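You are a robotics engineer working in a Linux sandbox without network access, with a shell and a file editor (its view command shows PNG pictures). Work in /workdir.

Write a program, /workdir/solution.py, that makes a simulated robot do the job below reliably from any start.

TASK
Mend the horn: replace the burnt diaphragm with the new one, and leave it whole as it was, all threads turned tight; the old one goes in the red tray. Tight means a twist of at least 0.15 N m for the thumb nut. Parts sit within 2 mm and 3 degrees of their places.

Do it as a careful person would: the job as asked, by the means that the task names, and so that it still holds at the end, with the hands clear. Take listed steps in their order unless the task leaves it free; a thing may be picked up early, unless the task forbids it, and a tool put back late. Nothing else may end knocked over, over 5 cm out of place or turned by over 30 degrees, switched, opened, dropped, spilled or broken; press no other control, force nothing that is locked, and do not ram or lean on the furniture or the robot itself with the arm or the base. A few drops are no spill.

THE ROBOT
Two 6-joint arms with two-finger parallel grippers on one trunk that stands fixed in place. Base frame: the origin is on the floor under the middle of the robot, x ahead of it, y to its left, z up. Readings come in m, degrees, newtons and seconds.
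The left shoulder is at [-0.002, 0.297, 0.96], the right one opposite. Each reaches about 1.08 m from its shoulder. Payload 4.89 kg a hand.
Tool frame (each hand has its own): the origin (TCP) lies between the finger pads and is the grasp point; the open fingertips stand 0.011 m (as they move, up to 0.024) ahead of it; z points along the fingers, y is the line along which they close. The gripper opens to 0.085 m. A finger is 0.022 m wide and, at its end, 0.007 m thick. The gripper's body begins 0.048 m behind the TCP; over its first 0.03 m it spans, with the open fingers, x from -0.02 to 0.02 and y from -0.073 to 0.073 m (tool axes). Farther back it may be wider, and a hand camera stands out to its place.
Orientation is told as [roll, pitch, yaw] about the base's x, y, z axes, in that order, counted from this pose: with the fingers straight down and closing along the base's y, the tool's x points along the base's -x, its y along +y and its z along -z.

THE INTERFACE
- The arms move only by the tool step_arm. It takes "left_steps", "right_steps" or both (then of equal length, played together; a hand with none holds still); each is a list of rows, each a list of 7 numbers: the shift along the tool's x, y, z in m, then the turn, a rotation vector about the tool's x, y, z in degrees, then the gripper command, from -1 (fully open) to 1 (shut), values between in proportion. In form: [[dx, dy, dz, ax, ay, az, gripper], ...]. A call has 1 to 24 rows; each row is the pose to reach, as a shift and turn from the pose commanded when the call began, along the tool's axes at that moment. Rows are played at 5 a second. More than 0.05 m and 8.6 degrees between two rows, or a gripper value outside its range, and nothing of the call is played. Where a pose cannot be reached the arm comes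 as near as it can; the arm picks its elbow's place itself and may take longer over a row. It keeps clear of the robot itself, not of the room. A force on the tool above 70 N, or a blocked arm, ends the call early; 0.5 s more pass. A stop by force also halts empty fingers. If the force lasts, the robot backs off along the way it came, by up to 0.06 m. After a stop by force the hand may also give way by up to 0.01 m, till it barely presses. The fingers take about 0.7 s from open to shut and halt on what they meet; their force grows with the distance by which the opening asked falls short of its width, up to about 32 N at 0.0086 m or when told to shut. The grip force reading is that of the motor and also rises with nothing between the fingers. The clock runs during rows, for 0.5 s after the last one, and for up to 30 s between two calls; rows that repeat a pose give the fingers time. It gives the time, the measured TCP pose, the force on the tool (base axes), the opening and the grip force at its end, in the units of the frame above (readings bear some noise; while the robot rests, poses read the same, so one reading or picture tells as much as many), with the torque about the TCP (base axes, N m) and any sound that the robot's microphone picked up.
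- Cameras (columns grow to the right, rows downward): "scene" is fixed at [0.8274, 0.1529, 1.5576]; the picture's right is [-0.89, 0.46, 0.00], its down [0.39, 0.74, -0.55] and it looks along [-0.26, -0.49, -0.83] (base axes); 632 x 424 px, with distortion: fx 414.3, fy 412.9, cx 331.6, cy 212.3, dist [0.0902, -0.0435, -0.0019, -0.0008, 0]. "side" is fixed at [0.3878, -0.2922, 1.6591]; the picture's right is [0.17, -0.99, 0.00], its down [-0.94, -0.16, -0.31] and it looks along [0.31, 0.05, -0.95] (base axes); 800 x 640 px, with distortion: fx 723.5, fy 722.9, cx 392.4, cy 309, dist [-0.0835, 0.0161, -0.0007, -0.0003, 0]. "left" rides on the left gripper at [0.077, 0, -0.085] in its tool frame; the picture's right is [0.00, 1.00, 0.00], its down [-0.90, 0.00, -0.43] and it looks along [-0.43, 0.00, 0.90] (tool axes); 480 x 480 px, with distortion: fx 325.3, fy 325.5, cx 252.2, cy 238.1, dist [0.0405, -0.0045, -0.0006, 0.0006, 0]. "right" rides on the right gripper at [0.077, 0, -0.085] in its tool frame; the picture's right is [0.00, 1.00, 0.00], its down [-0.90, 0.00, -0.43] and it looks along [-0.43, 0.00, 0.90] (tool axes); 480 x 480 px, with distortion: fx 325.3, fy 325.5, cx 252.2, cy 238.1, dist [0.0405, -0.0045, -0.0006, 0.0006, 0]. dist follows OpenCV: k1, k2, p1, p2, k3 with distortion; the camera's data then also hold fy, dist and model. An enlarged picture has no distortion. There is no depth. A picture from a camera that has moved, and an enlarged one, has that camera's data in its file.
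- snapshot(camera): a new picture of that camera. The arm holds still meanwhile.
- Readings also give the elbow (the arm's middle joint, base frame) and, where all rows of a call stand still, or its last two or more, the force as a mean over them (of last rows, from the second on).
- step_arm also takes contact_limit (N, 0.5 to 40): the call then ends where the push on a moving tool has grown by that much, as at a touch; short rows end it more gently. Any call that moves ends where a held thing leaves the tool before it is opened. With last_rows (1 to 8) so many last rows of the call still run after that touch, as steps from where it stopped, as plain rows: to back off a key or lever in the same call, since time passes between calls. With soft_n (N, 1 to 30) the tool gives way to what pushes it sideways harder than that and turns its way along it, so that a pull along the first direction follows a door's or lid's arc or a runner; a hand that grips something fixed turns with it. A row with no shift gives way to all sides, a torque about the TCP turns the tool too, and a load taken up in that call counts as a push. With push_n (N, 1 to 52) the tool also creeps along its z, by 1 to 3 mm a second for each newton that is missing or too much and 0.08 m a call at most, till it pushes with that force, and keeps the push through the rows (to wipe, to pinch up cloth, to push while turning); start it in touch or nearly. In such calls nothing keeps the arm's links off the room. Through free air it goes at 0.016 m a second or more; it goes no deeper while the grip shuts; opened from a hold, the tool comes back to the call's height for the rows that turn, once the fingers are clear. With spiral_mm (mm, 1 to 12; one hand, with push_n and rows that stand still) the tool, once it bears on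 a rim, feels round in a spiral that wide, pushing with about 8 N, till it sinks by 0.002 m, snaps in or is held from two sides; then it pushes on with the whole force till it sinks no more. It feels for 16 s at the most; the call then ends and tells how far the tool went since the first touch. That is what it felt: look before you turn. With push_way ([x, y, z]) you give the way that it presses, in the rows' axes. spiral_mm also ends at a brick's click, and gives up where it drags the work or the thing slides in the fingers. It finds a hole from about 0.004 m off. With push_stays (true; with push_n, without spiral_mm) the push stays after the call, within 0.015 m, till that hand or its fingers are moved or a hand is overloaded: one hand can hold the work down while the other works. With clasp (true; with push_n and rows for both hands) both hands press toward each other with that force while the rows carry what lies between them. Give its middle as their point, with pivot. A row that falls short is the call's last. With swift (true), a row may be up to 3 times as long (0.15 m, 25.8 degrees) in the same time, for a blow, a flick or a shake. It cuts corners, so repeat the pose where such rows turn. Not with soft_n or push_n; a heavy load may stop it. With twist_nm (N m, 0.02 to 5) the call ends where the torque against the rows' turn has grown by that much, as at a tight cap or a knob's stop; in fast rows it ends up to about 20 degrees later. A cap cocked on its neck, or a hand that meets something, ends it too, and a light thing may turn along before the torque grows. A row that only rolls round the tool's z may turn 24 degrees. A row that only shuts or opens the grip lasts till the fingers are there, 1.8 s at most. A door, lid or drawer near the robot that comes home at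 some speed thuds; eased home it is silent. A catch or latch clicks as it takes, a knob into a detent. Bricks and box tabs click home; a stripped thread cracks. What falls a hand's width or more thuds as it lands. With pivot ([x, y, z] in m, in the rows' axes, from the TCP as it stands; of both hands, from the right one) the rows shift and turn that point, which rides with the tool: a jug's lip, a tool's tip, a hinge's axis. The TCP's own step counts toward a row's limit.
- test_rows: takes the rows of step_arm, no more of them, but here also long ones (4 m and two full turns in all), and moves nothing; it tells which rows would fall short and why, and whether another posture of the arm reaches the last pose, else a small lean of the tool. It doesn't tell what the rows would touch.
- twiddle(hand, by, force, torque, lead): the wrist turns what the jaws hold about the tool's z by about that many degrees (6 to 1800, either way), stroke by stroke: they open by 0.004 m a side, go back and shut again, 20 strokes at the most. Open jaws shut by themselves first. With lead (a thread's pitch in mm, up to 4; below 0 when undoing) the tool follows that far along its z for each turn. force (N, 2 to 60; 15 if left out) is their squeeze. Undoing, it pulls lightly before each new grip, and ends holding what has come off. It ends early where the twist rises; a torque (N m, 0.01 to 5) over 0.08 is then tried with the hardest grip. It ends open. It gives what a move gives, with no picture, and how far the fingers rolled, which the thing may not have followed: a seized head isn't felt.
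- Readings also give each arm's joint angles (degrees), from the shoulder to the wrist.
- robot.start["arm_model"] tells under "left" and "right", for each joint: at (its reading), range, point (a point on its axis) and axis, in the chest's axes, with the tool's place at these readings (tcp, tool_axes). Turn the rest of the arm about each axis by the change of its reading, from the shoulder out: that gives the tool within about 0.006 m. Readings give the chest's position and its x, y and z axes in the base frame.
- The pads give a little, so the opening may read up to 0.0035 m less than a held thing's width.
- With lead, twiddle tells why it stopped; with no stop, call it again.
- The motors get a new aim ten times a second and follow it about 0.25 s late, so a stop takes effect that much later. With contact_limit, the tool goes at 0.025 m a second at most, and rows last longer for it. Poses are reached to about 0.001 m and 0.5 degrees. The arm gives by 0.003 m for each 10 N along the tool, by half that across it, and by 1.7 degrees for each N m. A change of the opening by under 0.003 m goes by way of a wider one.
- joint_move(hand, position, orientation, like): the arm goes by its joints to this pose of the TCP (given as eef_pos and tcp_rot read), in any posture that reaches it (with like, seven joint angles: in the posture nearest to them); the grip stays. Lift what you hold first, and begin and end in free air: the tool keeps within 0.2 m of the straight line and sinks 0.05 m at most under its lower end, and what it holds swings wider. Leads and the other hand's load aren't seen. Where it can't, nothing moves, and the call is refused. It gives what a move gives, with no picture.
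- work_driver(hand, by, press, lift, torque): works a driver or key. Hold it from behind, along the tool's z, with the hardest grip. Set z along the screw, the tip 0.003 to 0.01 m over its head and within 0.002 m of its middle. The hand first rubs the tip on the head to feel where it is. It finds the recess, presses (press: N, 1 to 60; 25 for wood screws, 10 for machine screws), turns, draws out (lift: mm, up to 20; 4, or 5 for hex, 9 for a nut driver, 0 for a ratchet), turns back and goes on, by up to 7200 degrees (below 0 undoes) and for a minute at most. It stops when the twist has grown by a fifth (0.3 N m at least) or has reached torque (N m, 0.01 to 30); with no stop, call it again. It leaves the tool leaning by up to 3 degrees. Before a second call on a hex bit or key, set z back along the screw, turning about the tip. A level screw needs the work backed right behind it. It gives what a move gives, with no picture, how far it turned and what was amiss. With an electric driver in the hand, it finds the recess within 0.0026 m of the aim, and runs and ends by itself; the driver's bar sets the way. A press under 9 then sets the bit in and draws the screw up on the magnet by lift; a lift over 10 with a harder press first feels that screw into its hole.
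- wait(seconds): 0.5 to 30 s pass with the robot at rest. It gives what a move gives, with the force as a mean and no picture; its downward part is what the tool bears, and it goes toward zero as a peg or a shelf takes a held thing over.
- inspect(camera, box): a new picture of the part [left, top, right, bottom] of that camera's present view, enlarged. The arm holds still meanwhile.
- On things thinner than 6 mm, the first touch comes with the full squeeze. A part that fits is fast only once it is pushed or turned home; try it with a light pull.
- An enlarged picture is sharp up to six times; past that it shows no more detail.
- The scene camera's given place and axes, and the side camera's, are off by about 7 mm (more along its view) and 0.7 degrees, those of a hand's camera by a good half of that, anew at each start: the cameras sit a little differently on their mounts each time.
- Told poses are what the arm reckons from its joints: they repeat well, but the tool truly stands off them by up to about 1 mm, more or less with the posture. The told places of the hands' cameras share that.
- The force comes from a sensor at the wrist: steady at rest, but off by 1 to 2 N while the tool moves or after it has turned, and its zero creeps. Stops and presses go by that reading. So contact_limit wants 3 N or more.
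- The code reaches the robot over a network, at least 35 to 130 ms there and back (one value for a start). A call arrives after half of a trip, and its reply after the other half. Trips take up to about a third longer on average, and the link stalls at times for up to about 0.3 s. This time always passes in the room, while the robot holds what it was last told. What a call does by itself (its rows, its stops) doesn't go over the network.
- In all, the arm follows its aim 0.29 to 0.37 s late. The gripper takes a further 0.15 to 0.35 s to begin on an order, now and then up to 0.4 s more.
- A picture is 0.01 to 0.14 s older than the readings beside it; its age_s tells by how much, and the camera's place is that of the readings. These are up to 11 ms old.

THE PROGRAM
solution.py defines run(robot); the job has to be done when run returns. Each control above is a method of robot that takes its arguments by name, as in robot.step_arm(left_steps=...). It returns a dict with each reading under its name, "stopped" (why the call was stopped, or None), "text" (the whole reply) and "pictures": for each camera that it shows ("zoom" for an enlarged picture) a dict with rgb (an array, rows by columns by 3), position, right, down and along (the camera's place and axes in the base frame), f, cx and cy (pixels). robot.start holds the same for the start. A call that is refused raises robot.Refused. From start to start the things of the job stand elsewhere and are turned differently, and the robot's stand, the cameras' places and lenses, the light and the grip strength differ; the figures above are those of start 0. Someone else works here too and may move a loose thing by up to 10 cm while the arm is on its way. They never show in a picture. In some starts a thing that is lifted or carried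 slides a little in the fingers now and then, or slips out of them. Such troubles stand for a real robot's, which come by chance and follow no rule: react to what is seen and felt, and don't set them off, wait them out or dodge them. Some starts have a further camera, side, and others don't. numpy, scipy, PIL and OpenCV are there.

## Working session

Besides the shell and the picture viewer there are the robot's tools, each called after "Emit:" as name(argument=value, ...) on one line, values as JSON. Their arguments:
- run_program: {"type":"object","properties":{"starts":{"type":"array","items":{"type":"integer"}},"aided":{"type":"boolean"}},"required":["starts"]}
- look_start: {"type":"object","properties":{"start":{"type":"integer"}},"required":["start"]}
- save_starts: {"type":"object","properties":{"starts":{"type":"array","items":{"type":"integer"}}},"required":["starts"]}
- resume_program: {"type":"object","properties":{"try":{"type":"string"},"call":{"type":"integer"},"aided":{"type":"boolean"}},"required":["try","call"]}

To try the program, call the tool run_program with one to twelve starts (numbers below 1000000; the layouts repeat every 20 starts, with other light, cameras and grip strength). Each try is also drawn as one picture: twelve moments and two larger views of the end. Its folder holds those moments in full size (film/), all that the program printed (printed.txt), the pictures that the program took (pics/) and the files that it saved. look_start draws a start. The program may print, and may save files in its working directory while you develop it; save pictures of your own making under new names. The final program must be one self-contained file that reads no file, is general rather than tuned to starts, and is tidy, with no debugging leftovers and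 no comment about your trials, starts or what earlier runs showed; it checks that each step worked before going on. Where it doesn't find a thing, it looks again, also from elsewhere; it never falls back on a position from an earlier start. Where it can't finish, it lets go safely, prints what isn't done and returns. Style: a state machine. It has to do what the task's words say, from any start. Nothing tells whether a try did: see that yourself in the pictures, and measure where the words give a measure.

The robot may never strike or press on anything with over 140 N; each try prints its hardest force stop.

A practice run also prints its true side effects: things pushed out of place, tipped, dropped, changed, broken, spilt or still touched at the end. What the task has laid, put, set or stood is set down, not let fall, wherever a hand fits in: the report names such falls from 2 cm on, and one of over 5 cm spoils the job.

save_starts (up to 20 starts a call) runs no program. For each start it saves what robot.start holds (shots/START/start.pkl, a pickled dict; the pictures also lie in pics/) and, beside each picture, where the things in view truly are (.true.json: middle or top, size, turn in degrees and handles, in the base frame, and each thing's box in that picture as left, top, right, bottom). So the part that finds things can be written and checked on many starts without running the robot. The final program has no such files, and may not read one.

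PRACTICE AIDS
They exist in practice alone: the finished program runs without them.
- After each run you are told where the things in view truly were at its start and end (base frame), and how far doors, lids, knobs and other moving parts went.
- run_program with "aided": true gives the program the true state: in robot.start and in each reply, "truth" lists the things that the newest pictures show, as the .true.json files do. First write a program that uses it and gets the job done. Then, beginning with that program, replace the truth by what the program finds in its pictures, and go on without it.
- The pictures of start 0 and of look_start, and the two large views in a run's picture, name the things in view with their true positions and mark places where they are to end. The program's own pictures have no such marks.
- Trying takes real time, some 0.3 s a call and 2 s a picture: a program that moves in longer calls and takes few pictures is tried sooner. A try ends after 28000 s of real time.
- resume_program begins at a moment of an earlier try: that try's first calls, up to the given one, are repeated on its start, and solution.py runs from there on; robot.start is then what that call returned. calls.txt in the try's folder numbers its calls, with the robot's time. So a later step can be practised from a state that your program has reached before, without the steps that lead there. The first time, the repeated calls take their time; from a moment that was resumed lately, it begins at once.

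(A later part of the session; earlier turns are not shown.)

Emit:
run_program(starts=[5,6,7,8,10,11,12,13,15,16])

```text
start 5: the program ran to its end; ended at 607 s after 281 calls; force stops 0; side effects: none; picture: runs/015_start5/film.png
truly, at the start (base frame, m): horn driver middle [0.635, -0.188, 0.76], turned -77.0 degrees; new diaphragm middle [0.858, -0.059, 0.729], turned 66.0 degrees; back cover middle [0.635, -0.188, 0.794], turned -77.0 degrees; thumb nut middle [0.626, -0.147, 0.803], turned -77.0 degrees; thumb nut middle [0.644, -0.229, 0.803], turned -77.0 degrees; tray top [0.797, -0.442, 0.724], turned -63.0 degrees; electric cross screwdriver middle [0.717, 0.264, 0.879], turned 0.0 degrees; way bar (green end pushed in: it drives in; red: o middle [0.717, 0.259, 0.828], slid to 0.005 (shut -0.005, open 0.005); cross screwdriver middle [0.801, 0.265, 0.821], turned 0.0 degrees; electric cross screwdriver shaft middle [0.717, 0.265, 0.775], turned to 0.0 degrees (shut 0.0, open 360.0); tool block middle [0.76, 0.265, 0.755], turned 0.0 degrees; red tray middle [0.797, -0.442, 0.732], turned -63.0 degrees; dome tweeter middle [0.658, 0.362, 0.734], turned -90.0 degrees
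truly, at the end (base frame, m): horn driver middle [0.635, -0.188, 0.76], turned -77.0 degrees; new diaphragm middle [0.635, -0.188, 0.787], turned -28.0 degrees; back cover middle [0.635, -0.188, 0.794], turned -78.0 degrees; thumb nut middle [0.626, -0.147, 0.803], turned -63.0 degrees; thumb nut middle [0.644, -0.229, 0.803], turned -109.0 degrees; burnt diaphragm middle [0.797, -0.442, 0.733], turned 28.0 degrees; tray top [0.797, -0.442, 0.724], turned -63.0 degrees; red tray middle [0.797, -0.442, 0.732], turned -63.0 degrees; electric cross screwdriver middle [0.717, 0.264, 0.879], turned 0.0 degrees
truly, parts that move: way bar (green end pushed in: it drives in; red: o slides from -5 (shut) to 5 (open) mm: 5 at the start, 5 to 5 on the way, 5 at the end; electric cross screwdriver shaft turns from 0 (shut) to 360 (open) degrees: 0 at the start, 0 to 0 on the way, 0 at the end
The horn is mended.

start 6: the program ran to its end; ended at 138 s after 58 calls; force stops 1, the hardest at 70 N; side effects: none; picture: runs/015_start6/film.png
truly, at the start (base frame, m): horn driver middle [0.664, -0.297, 0.76], turned -92.0 degrees; new diaphragm middle [0.686, -0.07, 0.729], turned 82.0 degrees; back cover middle [0.664, -0.297, 0.794], turned -92.0 degrees; thumb nut middle [0.666, -0.255, 0.803], turned -92.0 degrees; thumb nut middle [0.662, -0.339, 0.803], turned -92.0 degrees; tray top [0.753, -0.47, 0.724], turned -69.0 degrees; electric cross screwdriver middle [0.667, 0.214, 0.879], turned 0.0 degrees; way bar (green end pushed in: it drives in; red: o middle [0.667, 0.209, 0.828], slid to 0.005 (shut -0.005, open 0.005); cross screwdriver middle [0.751, 0.215, 0.821], turned 0.0 degrees; electric cross screwdriver shaft middle [0.667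, 0.215, 0.775], turned to 0.0 degrees (shut 0.0, open 360.0); tool block middle [0.71, 0.215, 0.755], turned 0.0 degrees; dome tweeter middle [0.608, 0.312, 0.734], turned -90.0 degrees; woofer screw middle [0.525, 0.309, 0.742], turned -90.0 degrees; red tray middle [0.753, -0.47, 0.732], turned -69.0 degrees; woofer screw middle [0.525, 0.343, 0.742], turned -90.0 degrees; square woofer middle [0.74, 0.372, 0.753], turned -85.0 degrees
truly, at the end (base frame, m): horn driver middle [0.667, -0.308, 0.76], turned -91.0 degrees; new diaphragm middle [0.686, -0.07, 0.729], turned 82.0 degrees; back cover middle [0.667, -0.308, 0.794], turned -91.0 degrees; thumb nut middle [0.667, -0.266, 0.803], turned -91.0 degrees; thumb nut middle [0.666, -0.35, 0.809], turned -60.0 degrees; tray top [0.753, -0.47, 0.724], turned -69.0 degrees; red tray middle [0.753, -0.47, 0.732], turned -69.0 degrees; leaflet middle [0.984, -0.337, 0.853], turned -85.0 degrees; bass port middle [0.53, 0.482, 0.746], turned -90.0 degrees; woofer screw middle [0.525, 0.411, 0.742], turned -90.0 degrees; woofer screw middle [0.525, 0.377, 0.742], turned -90.0 degrees; electric cross screwdriver middle [0.667, 0.214, 0.879], turned 0.0 degrees; woofer screw middle [0.525, 0.343, 0.742], turned -90.0 degrees; woofer screw middle [0.525, 0.309, 0.742], turned -90.0 degrees; bass port middle [0.53, 0.55, 0.746], turned -90.0 degrees; screw block middle [0.525, 0.36, 0.73], turned -90.0 degrees
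truly, parts that move: way bar (green end pushed in: it drives in; red: o slides from -5 (shut) to 5 (open) mm: 5 at the start, 5 to 5 on the way, 5 at the end; electric cross screwdriver shaft turns from 0 (shut) to 360 (open) degrees: 0 at the start, 0 to 0 on the way, 0 at the end
While trying to set the first nut aside: stopped in row 2 (right hand): the held thing left the tool; the comm
While trying to set the first nut aside: stopped in row 3 (right hand): the held thing left the tool; the comm
While trying to set the first nut aside: stopped in row 4 (right hand): the force on the tool passed its limit
Not done: set the first nut aside; undo the second nut; set the second nut aside; lift the cover; set the cove

start 7: the program ran to its end; ended at 598 s after 281 calls; force stops 0; side effects: none; picture: runs/015_start7/film.png
truly, at the start (base frame, m): horn driver middle [0.662, -0.26, 0.76], turned -88.0 degrees; new diaphragm middle [0.607, -0.134, 0.729], turned 169.0 degrees; back cover middle [0.662, -0.26, 0.794], turned -88.0 degrees; thumb nut middle [0.661, -0.218, 0.803], turned -88.0 degrees; thumb nut middle [0.663, -0.302, 0.803], turned -88.0 degrees; tray top [0.7, -0.442, 0.724], turned -67.0 degrees; electric cross screwdriver middle [0.617, 0.264, 0.879], turned 0.0 degrees; way bar (green end pushed in: it drives in; red: o middle [0.617, 0.259, 0.828], slid to 0.005 (shut -0.005, open 0.005); cross screwdriver middle [0.701, 0.265, 0.821], turned 0.0 degrees; electric cross screwdriver shaft middle [0.617, 0.265, 0.775], turned to 0.0 degrees (shut 0.0, open 360.0); tool block middle [0.66, 0.265, 0.755], turned 0.0 degrees; dome tweeter middle [0.558, 0.362, 0.734], turned -90.0 degrees; leaflet middle [0.902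, -0.162, 0.853], turned -94.0 degrees; red tray middle [0.7, -0.442, 0.732], turned -67.0 degrees
truly, at the end (base frame, m): horn driver middle [0.662, -0.26, 0.76], turned -89.0 degrees; new diaphragm middle [0.662, -0.26, 0.787], turned -70.0 degrees; back cover middle [0.663, -0.26, 0.794], turned -89.0 degrees; thumb nut middle [0.661, -0.218, 0.803], turned -76.0 degrees; thumb nut middle [0.663, -0.302, 0.803], turned -122.0 degrees; burnt diaphragm middle [0.699, -0.442, 0.733], turned -157.0 degrees; tray top [0.7, -0.442, 0.724], turned -67.0 degrees; leaflet middle [0.902, -0.162, 0.853], turned -94.0 degrees; red tray middle [0.7, -0.442, 0.732], turned -67.0 degrees; electric cross screwdriver middle [0.617, 0.264, 0.879], turned 0.0 degrees; way bar (green end pushed in: it drives in; red: o middle [0.617, 0.259, 0.828], slid to 0.005 (shut -0.005, open 0.005); screw block middle [0.475, 0.41, 0.73], turned -90.0 degrees; dome tweeter middle [0.558, 0.362, 0.734], turned -90.0 degrees
truly, parts that move: way bar (green end pushed in: it drives in; red: o slides from -5 (shut) to 5 (open) mm: 5 at the start, 5 to 5 on the way, 5 at the end; electric cross screwdriver shaft turns from 0 (shut) to 360 (open) degrees: 0 at the start, 0 to 0 on the way, 0 at the end
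The horn is mended.

start 8: the program ran to its end; ended at 210 s after 108 calls; force stops 2, the hardest at 72 N; side effects: none; picture: runs/015_start8/film.png
truly, at the start (base frame, m): horn driver middle [0.681, -0.314, 0.76], turned -76.0 degrees; new diaphragm middle [0.785, -0.149, 0.729], turned 6.0 degrees; back cover middle [0.681, -0.314, 0.794], turned -76.0 degrees; thumb nut middle [0.671, -0.273, 0.803], turned -76.0 degrees; thumb nut middle [0.691, -0.355, 0.803], turned -76.0 degrees; tray top [0.703, -0.538, 0.724], turned -76.0 degrees; electric cross screwdriver middle [0.717, 0.164, 0.879], turned 0.0 degrees; red tray middle [0.703, -0.538, 0.732], turned -76.0 degrees; way bar (green end pushed in: it drives in; red: o middle [0.717, 0.159, 0.828], slid to 0.005 (shut -0.005, open 0.005); cross screwdriver middle [0.801, 0.165, 0.821], turned 0.0 degrees; electric cross screwdriver shaft middle [0.717, 0.165, 0.775], turned to 0.0 degrees (shut 0.0, open 360.0); tool block middle [0.76, 0.165, 0.755], turned 0.0 degrees
truly, at the end (base frame, m): horn driver middle [0.682, -0.312, 0.76], turned -77.0 degrees; new diaphragm middle [0.785, -0.149, 0.729], turned 6.0 degrees; back cover middle [0.682, -0.312, 0.794], turned -77.0 degrees; thumb nut middle [0.672, -0.272, 0.803], turned -77.0 degrees; thumb nut middle [0.774, -0.406, 0.736], turned -137.0 degrees; tray top [0.703, -0.538, 0.724], turned -76.0 degrees; leaflet middle [1.014, -0.28, 0.853], turned -91.0 degrees; red tray middle [0.703, -0.538, 0.732], turned -76.0 degrees; bass port middle [0.58, 0.432, 0.746], turned -90.0 degrees; bass port middle [0.58, 0.5, 0.746], turned -90.0 degrees; electric cross screwdriver middle [0.717, 0.164, 0.879], turned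 0.0 degrees
truly, parts that move: way bar (green end pushed in: it drives in; red: o slides from -5 (shut) to 5 (open) mm: 5 at the start, 5 to 5 on the way, 5 at the end; electric cross screwdriver shaft turns from 0 (shut) to 360 (open) degrees: 0 at the start, 0 to 0 on the way, 0 at the end
While trying to set the first nut aside: stopped in row 11 (right hand): the held thing left the tool; the com
While trying to set the first nut aside: stopped in row 4 (right hand): the force on the tool passed its limit
While trying to set the first nut aside: stopped in row 4 (right hand): the force on the tool passed its limit
Not done: set the first nut aside; undo the second nut; set the second nut aside; lift the cover; set the cove

start 10: the program ran to its end; ended at 518 s after 284 calls; force stops 0; side effects: none; picture: runs/015_start10/film.png
truly, at the start (base frame, m): horn driver middle [0.593, -0.287, 0.76], turned -95.0 degrees; new diaphragm middle [0.735, -0.361, 0.729], turned 54.0 degrees; back cover middle [0.593, -0.287, 0.794], turned -95.0 degrees; thumb nut middle [0.597, -0.246, 0.803], turned -95.0 degrees; thumb nut middle [0.59, -0.329, 0.803], turned -95.0 degrees; tray top [0.702, -0.49, 0.724], turned -62.0 degrees; electric cross screwdriver middle [0.667, 0.214, 0.879], turned 0.0 degrees; way bar (green end pushed in: it drives in; red: o middle [0.667, 0.209, 0.828], slid to 0.005 (shut -0.005, open 0.005); red tray middle [0.702, -0.49, 0.732], turned -62.0 degrees; cross screwdriver middle [0.751, 0.215, 0.821], turned 0.0 degrees; electric cross screwdriver shaft middle [0.667, 0.214, 0.775], turned to 0.0 degrees (shut 0.0, open 360.0); tool block middle [0.71, 0.215, 0.755], turned 0.0 degrees
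truly, at the end (base frame, m): horn driver middle [0.593, -0.288, 0.76], turned -95.0 degrees; new diaphragm middle [0.594, -0.288, 0.787], turned 114.0 degrees; back cover middle [0.594, -0.288, 0.794], turned -95.0 degrees; thumb nut middle [0.754, -0.239, 0.736], turned 157.0 degrees; thumb nut middle [0.59, -0.329, 0.807], turned -35.0 degrees; burnt diaphragm middle [0.701, -0.491, 0.733], turned -152.0 degrees; tray top [0.702, -0.49, 0.724], turned -62.0 degrees; red tray middle [0.702, -0.49, 0.732], turned -62.0 degrees; leaflet middle [0.952, -0.331, 0.853], turned -92.0 degrees; bass port middle [0.53, 0.482, 0.746], turned -90.0 degrees; electric cross screwdriver middle [0.667, 0.214, 0.879], turned 0.0 degrees; bass port middle [0.53, 0.55, 0.746], turned -90.0 degrees; screw block middle [0.525, 0.36, 0.73], turned -90.0 degrees
truly, parts that move: way bar (green end pushed in: it drives in; red: o slides from -5 (shut) to 5 (open) mm: 5 at the start, 5 to 5 on the way, 5 at the end; electric cross screwdriver shaft turns from 0 (shut) to 360 (open) degrees: 0 at the start, 0 to 0 on the way, 0 at the end
While trying to tighten the first nut: the thumb nut 1 took only 0.12 N m
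While trying to tighten the first nut: the thumb nut 1 took only 0.12 N m
While trying to tighten the first nut: the thumb nut 1 took only 0.11 N m
Not done: tighten the first nut; start the second nut; tighten the second nut; look the horn over

start 11: the program ran to its end; ended at 630 s after 322 calls; force stops 0; side effects: none; picture: runs/015_start11/film.png
truly, at the start (base frame, m): horn driver middle [0.774, -0.223, 0.76], turned -32.0 degrees; new diaphragm middle [0.729, -0.025, 0.729], turned 110.0 degrees; back cover middle [0.774, -0.223, 0.794], turned -32.0 degrees; thumb nut middle [0.738, -0.201, 0.803], turned -32.0 degrees; thumb nut middle [0.809, -0.245, 0.803], turned -32.0 degrees; tray top [0.692, -0.422, 0.724], turned -71.0 degrees; electric cross screwdriver middle [0.767, 0.164, 0.879], turned 0.0 degrees; red tray middle [0.692, -0.422, 0.732], turned -71.0 degrees; way bar (green end pushed in: it drives in; red: o middle [0.767, 0.159, 0.828], slid to 0.005 (shut -0.005, open 0.005); electric cross screwdriver shaft middle [0.767, 0.165, 0.775], turned to 0.0 degrees (shut 0.0, open 360.0); cross screwdriver middle [0.851, 0.165, 0.821], turned 0.0 degrees; woofer screw middle [0.625, 0.259, 0.742], turned -90.0 degrees; woofer screw middle [0.625, 0.293, 0.742], turned -90.0 degrees; tool block middle [0.81, 0.165, 0.755], turned 0.0 degrees; dome tweeter middle [0.708, 0.262, 0.734], turned -90.0 degrees; screw block middle [0.625, 0.31, 0.73], turned -90.0 degrees
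truly, at the end (base frame, m): horn driver middle [0.774, -0.223, 0.76], turned -32.0 degrees; new diaphragm middle [0.774, -0.223, 0.787], turned 86.0 degrees; back cover middle [0.774, -0.223, 0.794], turned -32.0 degrees; thumb nut middle [0.738, -0.2, 0.803], turned -97.0 degrees; thumb nut middle [0.804, -0.421, 0.73], turned 147.0 degrees; burnt diaphragm middle [0.691, -0.423, 0.733], turned 20.0 degrees; tray top [0.692, -0.422, 0.724], turned -71.0 degrees; electric cross screwdriver middle [0.767, 0.164, 0.879], turned 0.0 degrees; cross screwdriver middle [0.851, 0.165, 0.821], turned 0.0 degrees; way bar (green end pushed in: it drives in; red: o middle [0.767, 0.159, 0.828], slid to 0.005 (shut -0.005, open 0.005); electric cross screwdriver shaft middle [0.767, 0.165, 0.775], turned to 0.0 degrees (shut 0.0, open 360.0); tool block middle [0.81, 0.165, 0.755], turned 0.0 degrees; dome tweeter middle [0.708, 0.262, 0.734], turned -90.0 degrees; square woofer middle [0.84, 0.322, 0.753], turned -85.0 degrees; dome midrange middle [0.718, 0.347, 0.739], turned -90.0 degrees; woofer screw middle [0.625, 0.259, 0.742], turned -90.0 degrees
truly, parts that move: way bar (green end pushed in: it drives in; red: o slides from -5 (shut) to 5 (open) mm: 5 at the start, 5 to 5 on the way, 5 at the end; electric cross screwdriver shaft turns from 0 (shut) to 360 (open) degrees: 0 at the start, 0 to 0 on the way, 0 at the end
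While trying to start the second nut: the thumb nut 2 was not found
While trying to start the second nut: the thumb nut 2 was not found
While trying to start the second nut: a place is out of reach
Not done: start the second nut; tighten the second nut; look the horn over

start 12: the program ran to its end; ended at 621 s after 306 calls; force stops 0; side effects: none; picture: runs/015_start12/film.png
truly, at the start (base frame, m): horn driver middle [0.772, -0.271, 0.76], turned -71.0 degrees; new diaphragm middle [0.815, 0.066, 0.729], turned 111.0 degrees; back cover middle [0.772, -0.271, 0.794], turned -71.0 degrees; thumb nut middle [0.759, -0.231, 0.803], turned -71.0 degrees; thumb nut middle [0.785, -0.311, 0.803], turned -71.0 degrees; tray top [0.71, -0.504, 0.724], turned -72.0 degrees; electric cross screwdriver middle [0.717, 0.214, 0.879], turned 0.0 degrees; way bar (green end pushed in: it drives in; red: o middle [0.717, 0.209, 0.828], slid to 0.005 (shut -0.005, open 0.005); cross screwdriver middle [0.801, 0.215, 0.821], turned 0.0 degrees; electric cross screwdriver shaft middle [0.717, 0.214, 0.775], turned to 0.0 degrees (shut 0.0, open 360.0); red tray middle [0.71, -0.504, 0.732], turned -72.0 degrees; tool block middle [0.76, 0.215, 0.755], turned 0.0 degrees; woofer screw middle [0.575, 0.309, 0.742], turned -90.0 degrees; dome tweeter middle [0.658, 0.312, 0.734], turned -90.0 degrees; woofer screw middle [0.575, 0.343, 0.742], turned -90.0 degrees; screw block middle [0.575, 0.36, 0.73], turned -90.0 degrees
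truly, at the end (base frame, m): horn driver middle [0.772, -0.271, 0.76], turned -71.0 degrees; new diaphragm middle [0.772, -0.271, 0.787], turned 15.0 degrees; back cover middle [0.773, -0.271, 0.794], turned -70.0 degrees; thumb nut middle [0.758, -0.231, 0.803], turned -47.0 degrees; thumb nut middle [0.786, -0.31, 0.803], turned -20.0 degrees; burnt diaphragm middle [0.71, -0.505, 0.733], turned 17.0 degrees; tray top [0.71, -0.504, 0.724], turned -72.0 degrees; leaflet middle [1.007, -0.299, 0.853], turned -93.0 degrees; red tray middle [0.71, -0.504, 0.732], turned -72.0 degrees; bass port middle [0.58, 0.482, 0.746], turned -90.0 degrees; woofer screw middle [0.575, 0.411, 0.742], turned -90.0 degrees; woofer screw middle [0.575, 0.377, 0.742], turned -90.0 degrees; woofer screw middle [0.575, 0.343, 0.742], turned -90.0 degrees
truly, parts that move: way bar (green end pushed in: it drives in; red: o slides from -5 (shut) to 5 (open) mm: 5 at the start, 5 to 5 on the way, 5 at the end; electric cross screwdriver shaft turns from 0 (shut) to 360 (open) degrees: 0 at the start, 0 to 0 on the way, 0 at the end
While trying to undo the second nut: the thumb nut 2 has left the fingers
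The horn is mended.

start 13: the program ran to its end; ended at 63 s after 38 calls; force stops 0; side effects: none; picture: runs/015_start13/film.png
truly, at the start (base frame, m): horn driver middle [0.773, -0.308, 0.76], turned -78.0 degrees; new diaphragm middle [0.83, -0.157, 0.729], turned -154.0 degrees; back cover middle [0.773, -0.308, 0.794], turned -78.0 degrees; thumb nut middle [0.764, -0.267, 0.803], turned -78.0 degrees; thumb nut middle [0.781, -0.35, 0.803], turned -78.0 degrees; tray top [0.861, -0.498, 0.724], turned -80.0 degrees; electric cross screwdriver middle [0.767, 0.164, 0.879], turned 0.0 degrees; way bar (green end pushed in: it drives in; red: o middle [0.767, 0.159, 0.828], slid to 0.005 (shut -0.005, open 0.005); electric cross screwdriver shaft middle [0.767, 0.164, 0.775], turned to 0.0 degrees (shut 0.0, open 360.0); cross screwdriver middle [0.851, 0.165, 0.821], turned 0.0 degrees; woofer screw middle [0.625, 0.259, 0.742], turned -90.0 degrees; woofer screw middle [0.625, 0.293, 0.742], turned -90.0 degrees; tool block middle [0.81, 0.165, 0.755], turned 0.0 degrees; dome tweeter middle [0.708, 0.262, 0.734], turned -90.0 degrees; woofer screw middle [0.625, 0.327, 0.742], turned -90.0 degrees; screw block middle [0.625, 0.31, 0.73], turned -90.0 degrees
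truly, at the end (base frame, m): horn driver middle [0.773, -0.308, 0.76], turned -78.0 degrees; new diaphragm middle [0.83, -0.157, 0.729], turned -154.0 degrees; back cover middle [0.773, -0.308, 0.794], turned -78.0 degrees; thumb nut middle [0.764, -0.267, 0.803], turned -78.0 degrees; thumb nut middle [0.781, -0.35, 0.803], turned -78.0 degrees; tray top [0.861, -0.498, 0.724], turned -80.0 degrees; red tray middle [0.861, -0.498, 0.732], turned -80.0 degrees; leaflet middle [1.092, -0.319, 0.853], turned -84.0 degrees
truly, parts that move: way bar (green end pushed in: it drives in; red: o slides from -5 (shut) to 5 (open) mm: 5 at the start, 5 to 5 on the way, 5 at the end; electric cross screwdriver shaft turns from 0 (shut) to 360 (open) degrees: 0 at the start, 0 to 0 on the way, 0 at the end
While trying to calibrate the hand camera: the hand camera could not be calibrated on the horn
While trying to calibrate the hand camera: the hand camera could not be calibrated on the horn
While trying to calibrate the hand camera: the hand camera could not be calibrated on the horn
Not done: calibrate the hand camera; survey the bench; undo the first nut; set the first nut aside; undo the s

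start 15: the program ran to its end; ended at 601 s after 295 calls; force stops 0; side effects: none; picture: runs/015_start15/film.png
truly, at the start (base frame, m): horn driver middle [0.565, -0.288, 0.76], turned -115.0 degrees; new diaphragm middle [0.74, -0.15, 0.729], turned -153.0 degrees; back cover middle [0.565, -0.288, 0.794], turned -115.0 degrees; thumb nut middle [0.582, -0.25, 0.803], turned -115.0 degrees; thumb nut middle [0.547, -0.326, 0.803], turned -115.0 degrees; tray top [0.636, -0.503, 0.724], turned -68.0 degrees; electric cross screwdriver middle [0.667, 0.164, 0.879], turned 0.0 degrees; way bar (green end pushed in: it drives in; red: o middle [0.667, 0.159, 0.828], slid to 0.005 (shut -0.005, open 0.005); cross screwdriver middle [0.751, 0.165, 0.821], turned 0.0 degrees; red tray middle [0.636, -0.503, 0.732], turned -68.0 degrees; electric cross screwdriver shaft middle [0.667, 0.165, 0.775], turned to 0.0 degrees (shut 0.0, open 360.0); tool block middle [0.71, 0.165, 0.755], turned 0.0 degrees; dome tweeter middle [0.608, 0.262, 0.734], turned -90.0 degrees
truly, at the end (base frame, m): horn driver middle [0.564, -0.288, 0.76], turned -115.0 degrees; new diaphragm middle [0.565, -0.287, 0.787], turned -116.0 degrees; back cover middle [0.564, -0.287, 0.794], turned -115.0 degrees; thumb nut middle [0.582, -0.25, 0.803], turned -98.0 degrees; thumb nut middle [0.546, -0.326, 0.803], turned -180.0 degrees; burnt diaphragm middle [0.636, -0.502, 0.733], turned -158.0 degrees; tray top [0.636, -0.503, 0.724], turned -68.0 degrees; red tray middle [0.636, -0.503, 0.732], turned -68.0 degrees; leaflet middle [0.949, -0.326, 0.853], turned -76.0 degrees
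truly, parts that move: way bar (green end pushed in: it drives in; red: o slides from -5 (shut) to 5 (open) mm: 5 at the start, 5 to 5 on the way, 5 at the end; electric cross screwdriver shaft turns from 0 (shut) to 360 (open) degrees: 0 at the start, 0 to 0 on the way, 0 at the end
The horn is mended.

start 16: the program ran to its end; ended at 531 s after 284 calls; force stops 0; side effects: none; picture: runs/015_start16/film.png
truly, at the start (base frame, m): horn driver middle [0.737, -0.218, 0.76], turned -140.0 degrees; new diaphragm middle [0.693, -0.008, 0.729], turned -55.0 degrees; back cover middle [0.737, -0.218, 0.794], turned -140.0 degrees; thumb nut middle [0.769, -0.191, 0.803], turned -140.0 degrees; thumb nut middle [0.704, -0.245, 0.803], turned -140.0 degrees; tray top [0.67, -0.502, 0.724], turned -64.0 degrees; electric cross screwdriver middle [0.717, 0.214, 0.879], turned 0.0 degrees; way bar (green end pushed in: it drives in; red: o middle [0.717, 0.209, 0.828], slid to 0.005 (shut -0.005, open 0.005); cross screwdriver middle [0.801, 0.215, 0.821], turned 0.0 degrees; electric cross screwdriver shaft middle [0.717, 0.215, 0.775], turned to 0.0 degrees (shut 0.0, open 360.0); tool block middle [0.76, 0.215, 0.755], turned 0.0 degrees; red tray middle [0.67, -0.502, 0.732], turned -64.0 degrees; woofer screw middle [0.575, 0.309, 0.742], turned -90.0 degrees; dome tweeter middle [0.658, 0.312, 0.734], turned -90.0 degrees; screw block middle [0.575, 0.36, 0.73], turned -90.0 degrees; dome midrange middle [0.668, 0.397, 0.739], turned -90.0 degrees
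truly, at the end (base frame, m): horn driver middle [0.737, -0.217, 0.76], turned -140.0 degrees; new diaphragm middle [0.737, -0.217, 0.787], turned -38.0 degrees; back cover middle [0.737, -0.218, 0.794], turned -140.0 degrees; thumb nut middle [0.769, -0.19, 0.806], turned 74.0 degrees; thumb nut middle [0.585, -0.269, 0.736], turned 112.0 degrees; burnt diaphragm middle [0.67, -0.503, 0.733], turned -144.0 degrees; tray top [0.67, -0.502, 0.724], turned -64.0 degrees; leaflet middle [0.986, -0.24, 0.853], turned -88.0 degrees; electric cross screwdriver middle [0.717, 0.214, 0.879], turned 0.0 degrees; red tray middle [0.67, -0.502, 0.732], turned -64.0 degrees; cross screwdriver middle [0.801, 0.215, 0.821], turned 0.0 degrees; way bar (green end pushed in: it drives in; red: o middle [0.717, 0.209, 0.828], slid to 0.005 (shut -0.005, open 0.005); bass port middle [0.58, 0.482, 0.746], turned -90.0 degrees
truly, parts that move: way bar (green end pushed in: it drives in; red: o slides from -5 (shut) to 5 (open) mm: 5 at the start, 5 to 5 on the way, 5 at the end; electric cross screwdriver shaft turns from 0 (shut) to 360 (open) degrees: 0 at the start, 0 to 0 on the way, 0 at the end
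While trying to tighten the first nut: the thumb nut 1 took only 0.06 N m
While trying to tighten the first nut: the thumb nut 1 took only 0.08 N m
While trying to tighten the first nut: the thumb nut 1 took only 0.09 N m
Not done: tighten the first nut; start the second nut; tighten the second nut; look the horn over
```

```bash
cd /workdir
for s in 6 8; do echo "#### $s"; tail -n +7 runs/015_start$s/log.txt | cut -c1-165 | head -36; done
```

```text
#### 6
   nut on stud (662.5 -338.6 788.2|-0.0 -0.0 y-92.6) 0.98 off seat [0.41 0.23 0.72] #2
   stroke (662.4 -338.8 832.5|-0.0 0.1 y153.7) [-4.0, -10.7, -3.7] [1.45, -0.26, -0.34] 0.02 False 
   stroke (662.5 -339.1 833.6|-0.0 0.4 y153.5) [-4.4, -10.7, -2.9] [1.47, -0.28, -0.33] 0.02 False 
   stroke (662.6 -338.7 834.4|-0.2 0.3 y153.7) [-4.1, -10.3, -4.0] [1.51, -0.29, -0.34] 0.02 False 
   stroke (662.3 -338.9 835.7|-0.1 0.2 y153.7) [-3.6, -10.1, -4.2] [1.49, -0.24, -0.33] 0.02 False 
   stroke (662.5 -338.8 836.6|-0.1 0.2 y153.6) [-3.6, -10.3, -3.7] [1.53, -0.25, -0.34] 0.02 False 
   stroke (662.5 -338.9 837.3|-0.2 0.3 y153.6) [-3.5, -10.3, -4.5] [1.49, -0.2, -0.34] 0.02 False 
   stroke (662.7 -338.8 838.3|-0.1 0.4 y153.8) [-3.5, -10.2, -4.0] [1.48, -0.23, -0.3] 0.02 False 
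== 4 set the first nut aside t=112.7 calls=41
While trying to set the first nut aside: stopped in row 2 (right hand): the held thing left the tool; the commanded pose is now the measured one
   LOST at (662.4 -339.0 880.8|-0.1 0.4 y153.4) 
   REPLY chest axes: [[1.0, 0.0, 0.0], [0.0, 1.0, 0.0], [0.0, 0.0, 1.0]] 0.0599 calls 44
== 4 set the first nut aside t=116.6 calls=44
   measure thumb nut 1 (659.7 -335.6 720.5|0.0 0.0 y-136.9) 0.08 #3
   measure thumb nut 1 (682.0 -345.8 720.5|0.0 0.0 y-136.9) 0.07 #4
While trying to set the first nut aside: stopped in row 3 (right hand): the held thing left the tool; the commanded pose is now the measured one
   REPLY stopped in row 3 (right hand): the held thing left the tool; the commanded pose is now the measured  0.0383 calls 54
== 4 set the first nut aside t=132.3 calls=54
While trying to set the first nut aside: stopped in row 4 (right hand): the force on the tool passed its limit at 70 N (the readings are from after the stop); the co
   REPLY stopped in row 4 (right hand): the force on the tool passed its limit at 70 N (the readings are from 0.0383 calls 57
Not done: set the first nut aside; undo the second nut; set the second nut aside; lift the cover; set the cover aside; lift the burnt diaphragm; put the burnt diaphr
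#### 8
   nut on stud (690.8 -354.6 786.2|-0.0 -0.0 y-75.6) 1.00 off seat [-0.31 -0.    0.41] #2
   stroke (690.9 -355.1 830.6|-0.0 -0.2 y152.5) [2.9, 1.6, -5.3] [-1.01, 0.12, -0.49] 0.02 False 
   stroke (691.0 -354.9 831.5|-0.0 0.1 y152.2) [1.7, 3.9, -5.2] [-1.03, 0.1, -0.49] 0.02 False 
   stroke (690.9 -354.9 832.6|-0.1 -0.2 y152.6) [3.2, 1.8, -5.8] [-1.02, 0.13, -0.51] 0.02 False 
   stroke (690.7 -354.8 833.1|0.1 0.2 y152.3) [1.8, 3.7, -5.3] [-0.99, 0.11, -0.48] 0.02 False 
   stroke (690.8 -355.1 834.1|0.0 0.1 y152.4) [1.7, 3.9, -5.2] [-0.99, 0.06, -0.51] 0.02 False 
   stroke (691.1 -355.0 835.0|-0.0 -0.1 y152.7) [3.4, 2.0, -5.0] [-1.06, 0.08, -0.5] 0.02 False 
   stroke (691.3 -354.6 835.8|0.0 0.2 y152.2) [2.3, 3.9, -5.4] [-1.02, 0.15, -0.46] 0.02 False 
   stroke (690.9 -354.8 836.8|0.2 -0.1 y152.3) [2.0, 4.3, -5.5] [-1.03, 0.14, -0.47] 0.02 False 
== 4 set the first nut aside t=119.6 calls=43
   SOUND 45 heard: thud
While trying to set the first nut aside: stopped in row 11 (right hand): the held thing left the tool; the commanded pose is now the measured one
   LOST at (751.5 -374.9 888.7|0.1 -0.0 y85.3) 
   REPLY chest axes: [[1.0, 0.0, 0.0], [0.0, 1.0, 0.0], [0.0, 0.0, 1.0]] 0.0599 calls 46
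== 4 set the first nut aside t=125.4 calls=46
   measure thumb nut 1 (752.3 -381.4 718.8|0.0 0.0 y173.3) 0.11 #3
   measure thumb nut 1 (657.1 -246.5 718.8|0.0 0.0 y173.3) 0.06 #4
   measure thumb nut 1 (773.0 -405.8 718.8|0.0 0.0 y173.3) 0.46 #5
   measure thumb nut 1 (773.1 -405.7 718.8|0.0 0.0 y173.3) 0.38 #6
   measure thumb nut 1 (764.1 -405.4 718.8|0.0 0.0 y173.3) 0.44 #7
While trying to set the first nut aside: stopped in row 4 (right hand): the force on the tool passed its limit at 71 N (the readings are from after the stop); the co
   REPLY stopped in row 4 (right hand): the force on the tool passed its limit at 71 N (the readings are from 0.0396 calls 76
== 4 set the first nut aside t=167.1 calls=76
   measure thumb nut 1 (752.0 -381.9 718.8|0.0 0.0 y173.3) 0.12 #8
   measure thumb nut 1 (657.4 -244.3 718.8|0.0 0.0 y173.3) 0.11 #9
   measure thumb nut 1 (772.9 -405.8 718.8|0.0 0.0 y173.3) 0.37 #10
   measure thumb nut 1 (773.0 -405.9 718.8|0.0 0.0 y173.3) 0.43 #11
   measure thumb nut 1 (764.2 -405.1 718.8|0.0 0.0 y173.3) 0.49 #12
While trying to set the first nut aside: stopped in row 4 (right hand): the force on the tool passed its limit at 72 N (the readings are from after the stop); the co
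   REPLY stopped in row 4 (right hand): the force on the tool passed its limit at 72 N (the readings are from 0.0392 calls 107
Not done: set the first nut aside; undo the second nut; set the second nut aside; lift the cover; set the cover aside; lift the burnt diaphragm; put the burnt diaphr
```

```bash
cd /workdir; for s in 10 16; do echo "#### $s"; grep -A22 -m1 "== 14" runs/015_start$s/log.txt | cut -c1-135 | grep -v REPLY| head -14; done; echo '### 13'; cut -c1-150 runs/015_start13/log.txt | head -5; echo "### 11"; grep -A12 -m1 "== 15" runs/015_start11/log.txt | cut -c1-120; for s in 5 7 10 11 12 15 16; do echo "#### $s"; grep -E "SOUND|SLID|LOST|push on|measure .* 0\.[0-5][0-9] #|horn .* 0\.[0-5][0-9] |touch [2-9]" runs/015_start$s/log.txt | cut -c1-100 | head -6; done
```

```text
#### 10
== 14 tighten the first nut t=372.0 calls=182
   nut on stud (589.7 -329.8 791.4|0.0 -0.0 y-94.9) 0.96 off seat [-0.27 -0.09  5.96] #25
   stroke (589.5 -329.6 834.9|0.1 -0.1 y56.3) [-2.6, 0.9, 0.9] [-0.13, -0.36, 0.09] 0.02 True 
   twists 0.11 [0.04 0.04 0.04 0.05 0.05 0.06 0.06 0.06 0.07 0.07 0.08 0.08 0.09 0.11
 0.11 0.11 0.12 0.12 0.12 0.13] 
   nut on stud (589.7 -329.1 791.2|0.0 -0.0 y-94.9) 0.95 off seat [-0.27  0.69  5.76] #26
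While trying to tighten the first nut: the thumb nut 1 took only 0.12 N m
== 14 tighten the first nut t=417.6 calls=215
   nut on stud (589.6 -329.8 790.9|0.0 -0.0 y-94.9) 0.98 off seat [-0.39 -0.06  5.45] #27
   stroke (589.3 -329.9 834.0|-0.1 -0.1 y48.9) [-2.8, 0.8, 1.1] [-0.13, -0.45, 0.05] 0.02 True 
   twists 0.11 [0.   0.01 0.03 0.03 0.05 0.05 0.06 0.06 0.07 0.07 0.08 0.08 0.08 0.09
 0.09 0.09 0.09 0.1  0.12 0.14] 
   nut on stud (589.9 -329.2 790.5|0.0 -0.0 y-94.9) 0.96 off seat [-0.1   0.52  4.99] #28
While trying to tighten the first nut: the thumb nut 1 took only 0.12 N m
#### 16
== 14 tighten the first nut t=371.1 calls=181
   nut on stud (769.3 -190.5 792.8|-0.0 -0.0 y41.1) 1.00 off seat [ 0.41 -0.24  6.02] #25
   stroke (769.3 -190.2 835.5|0.2 -0.0 y-99.1) [-1.1, -11.5, -6.0] [1.49, -0.21, 0.1] 0.02 True 
   twists 0.03 [0.02 0.02 0.02 0.02 0.02 0.02 0.03 0.03 0.03 0.03 0.04 0.04 0.04 0.04
 0.05 0.05 0.05 0.06 0.06 0.07] 
   nut on stud (769.3 -189.8 791.5|-0.0 -0.0 y41.1) 1.00 off seat [0.32 0.49 4.69] #26
While trying to tighten the first nut: the thumb nut 1 took only 0.06 N m
== 14 tighten the first nut t=424.8 calls=215
   nut on stud (769.4 -190.7 791.9|-0.0 -0.0 y41.1) 0.96 off seat [ 0.47 -0.37  5.1 ] #27
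   stroke (769.2 -190.6 834.5|0.0 -0.1 y-88.9) [0.2, -10.6, -6.8] [1.39, -0.13, 0.06] 0.02 True 
   twists 0.03 [0.02 0.02 0.02 0.03 0.03 0.03 0.03 0.03 0.03 0.04 0.05 0.05 0.05 0.06
 0.06 0.06 0.06 0.07 0.08 0.08] 
   nut on stud (769.1 -189.7 791.2|-0.0 -0.0 y41.1) 1.00 off seat [0.18 0.53 4.35] #28
While trying to tighten the first nut: the thumb nut 1 took only 0.08 N m
### 13
== 0 find the horn t=0 calls=0
== 1 calibrate the hand camera t=12.8 calls=7
   mount [0. 0. 0. 0. 0. 0.] (767.3 -310.3 720.0|0.0 0.0 y-77.8) 0.00 #1
While trying to calibrate the hand camera: the hand camera could not be calibrated on the horn
   REPLY chest axes: [[1.0, 0.0, 0.0], [0.0, 1.0, 0.0], [0.0, 0.0, 1.0]] 0.0851 calls 17
### 11
== 15 start the second nut t=469.6 calls=216
   measure thumb nut 2 (843.7 -370.3 720.6|0.0 0.0 y-62.8) 0.00 #29
   measure thumb nut 2 (807.7 -430.6 720.6|0.0 0.0 y-62.8) 0.15 #30
   measure thumb nut 2 (808.4 -430.1 720.6|0.0 0.0 y-62.8) 0.24 #31
   measure thumb nut 2 (762.6 -232.5 720.6|0.0 0.0 y-62.8) 0.00 #32
   measure thumb nut 2 (761.6 -190.8 720.6|0.0 0.0 y-62.8) 0.15 #33
   measure thumb nut 2 (787.3 -413.7 720.6|0.0 0.0 y-62.8) 0.24 #34
   measure thumb nut 2 (790.2 -434.6 720.6|0.0 0.0 y-62.8) 0.40 #35
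While trying to start the second nut: the thumb nut 2 was not found
   REPLY chest axes: [[1.0, 0.0, 0.0001], [0.0, 1.0, 0.0], [-0.0001, 0.0, 1.0]] 0.0376 calls 258
== 15 start the second nut t=532.6 calls=258
   measure thumb nut 2 (850.7 -371.8 720.6|0.0 0.0 y-62.8) 0.00 #36
   measure thumb nut 2 (813.9 -426.5 720.6|0.0 0.0 y-62.8) 0.21 #37
#### 5
#### 7
   SLID (-0.7 -0.3 44.3|0.1 -0.0 y-70.3) 0.98 #4
   SLID (0.5 -0.2 31.4|-0.0 -0.0 y-179.8) 0.96 #22
#### 10
#### 11
   SLID (-0.7 -0.4 44.6|0.2 -0.3 y61.5) 1.00 #4
   SLID (-0.3 -0.1 29.6|-0.1 0.1 y-179.9) 0.97 #14
   measure thumb nut 2 (843.7 -370.3 720.6|0.0 0.0 y-62.8) 0.00 #29
   measure thumb nut 2 (807.7 -430.6 720.6|0.0 0.0 y-62.8) 0.15 #30
   measure thumb nut 2 (808.4 -430.1 720.6|0.0 0.0 y-62.8) 0.24 #31
   measure thumb nut 2 (762.6 -232.5 720.6|0.0 0.0 y-62.8) 0.00 #32
#### 12
   LOST at (785.9 -309.9 850.9|0.1 -0.2 y156.6) 
   touch 5.60 xy off [0.1 0.4] [-0.4, 0.1, 0.2] 
   push on -0.70 
#### 15
#### 16
```

```bash
cd /workdir; ls; ls dev runs; wc -l dev/part_*.py; cat dev/build.sh
```

```text
__pycache__
dev
pics
runs
shots
solution.py
start0
summ.py
dev:
build.sh
colors.py
crop.py
exp1.py
geo.py
lib0.py
mont.py
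part_arm.py
part_dev.py
part_head.py
part_job.py
part_vision.py
state_tmp.txt
t1.py
t2.py
t3.py
t4.py
vt.py

runs:
002_start0
003_start0
004_start0
005_start0
006_start0
007_start0
008_start0
009_start0
010_start0
011_start0
012_start0
013_start0
014_start1
014_start14
014_start2
014_start3
014_start4
014_start9
015_start10
015_start11
015_start12
015_start13
015_start15
015_start16
015_start5
015_start6
015_start7
015_start8
  165 dev/part_arm.py
   84 dev/part_dev.py
   99 dev/part_head.py
  644 dev/part_job.py
  376 dev/part_vision.py
 1368 total
#!/bin/bash
# build.sh [final | RESUME_STATE_FILE]
cd /workdir
if [ "$1" = final ]; then cat dev/part_{head,vision,arm,job}.py | grep -v '# DEV$' > solution.py
else cat dev/part_{head,vision,arm,job,dev}.py > solution.py
  if [ -n "$1" ]; then echo "RESUME = '$(cat $1)'" >> solution.py; fi
fi
python3 -m py_compile solution.py && wc -l solution.py
```

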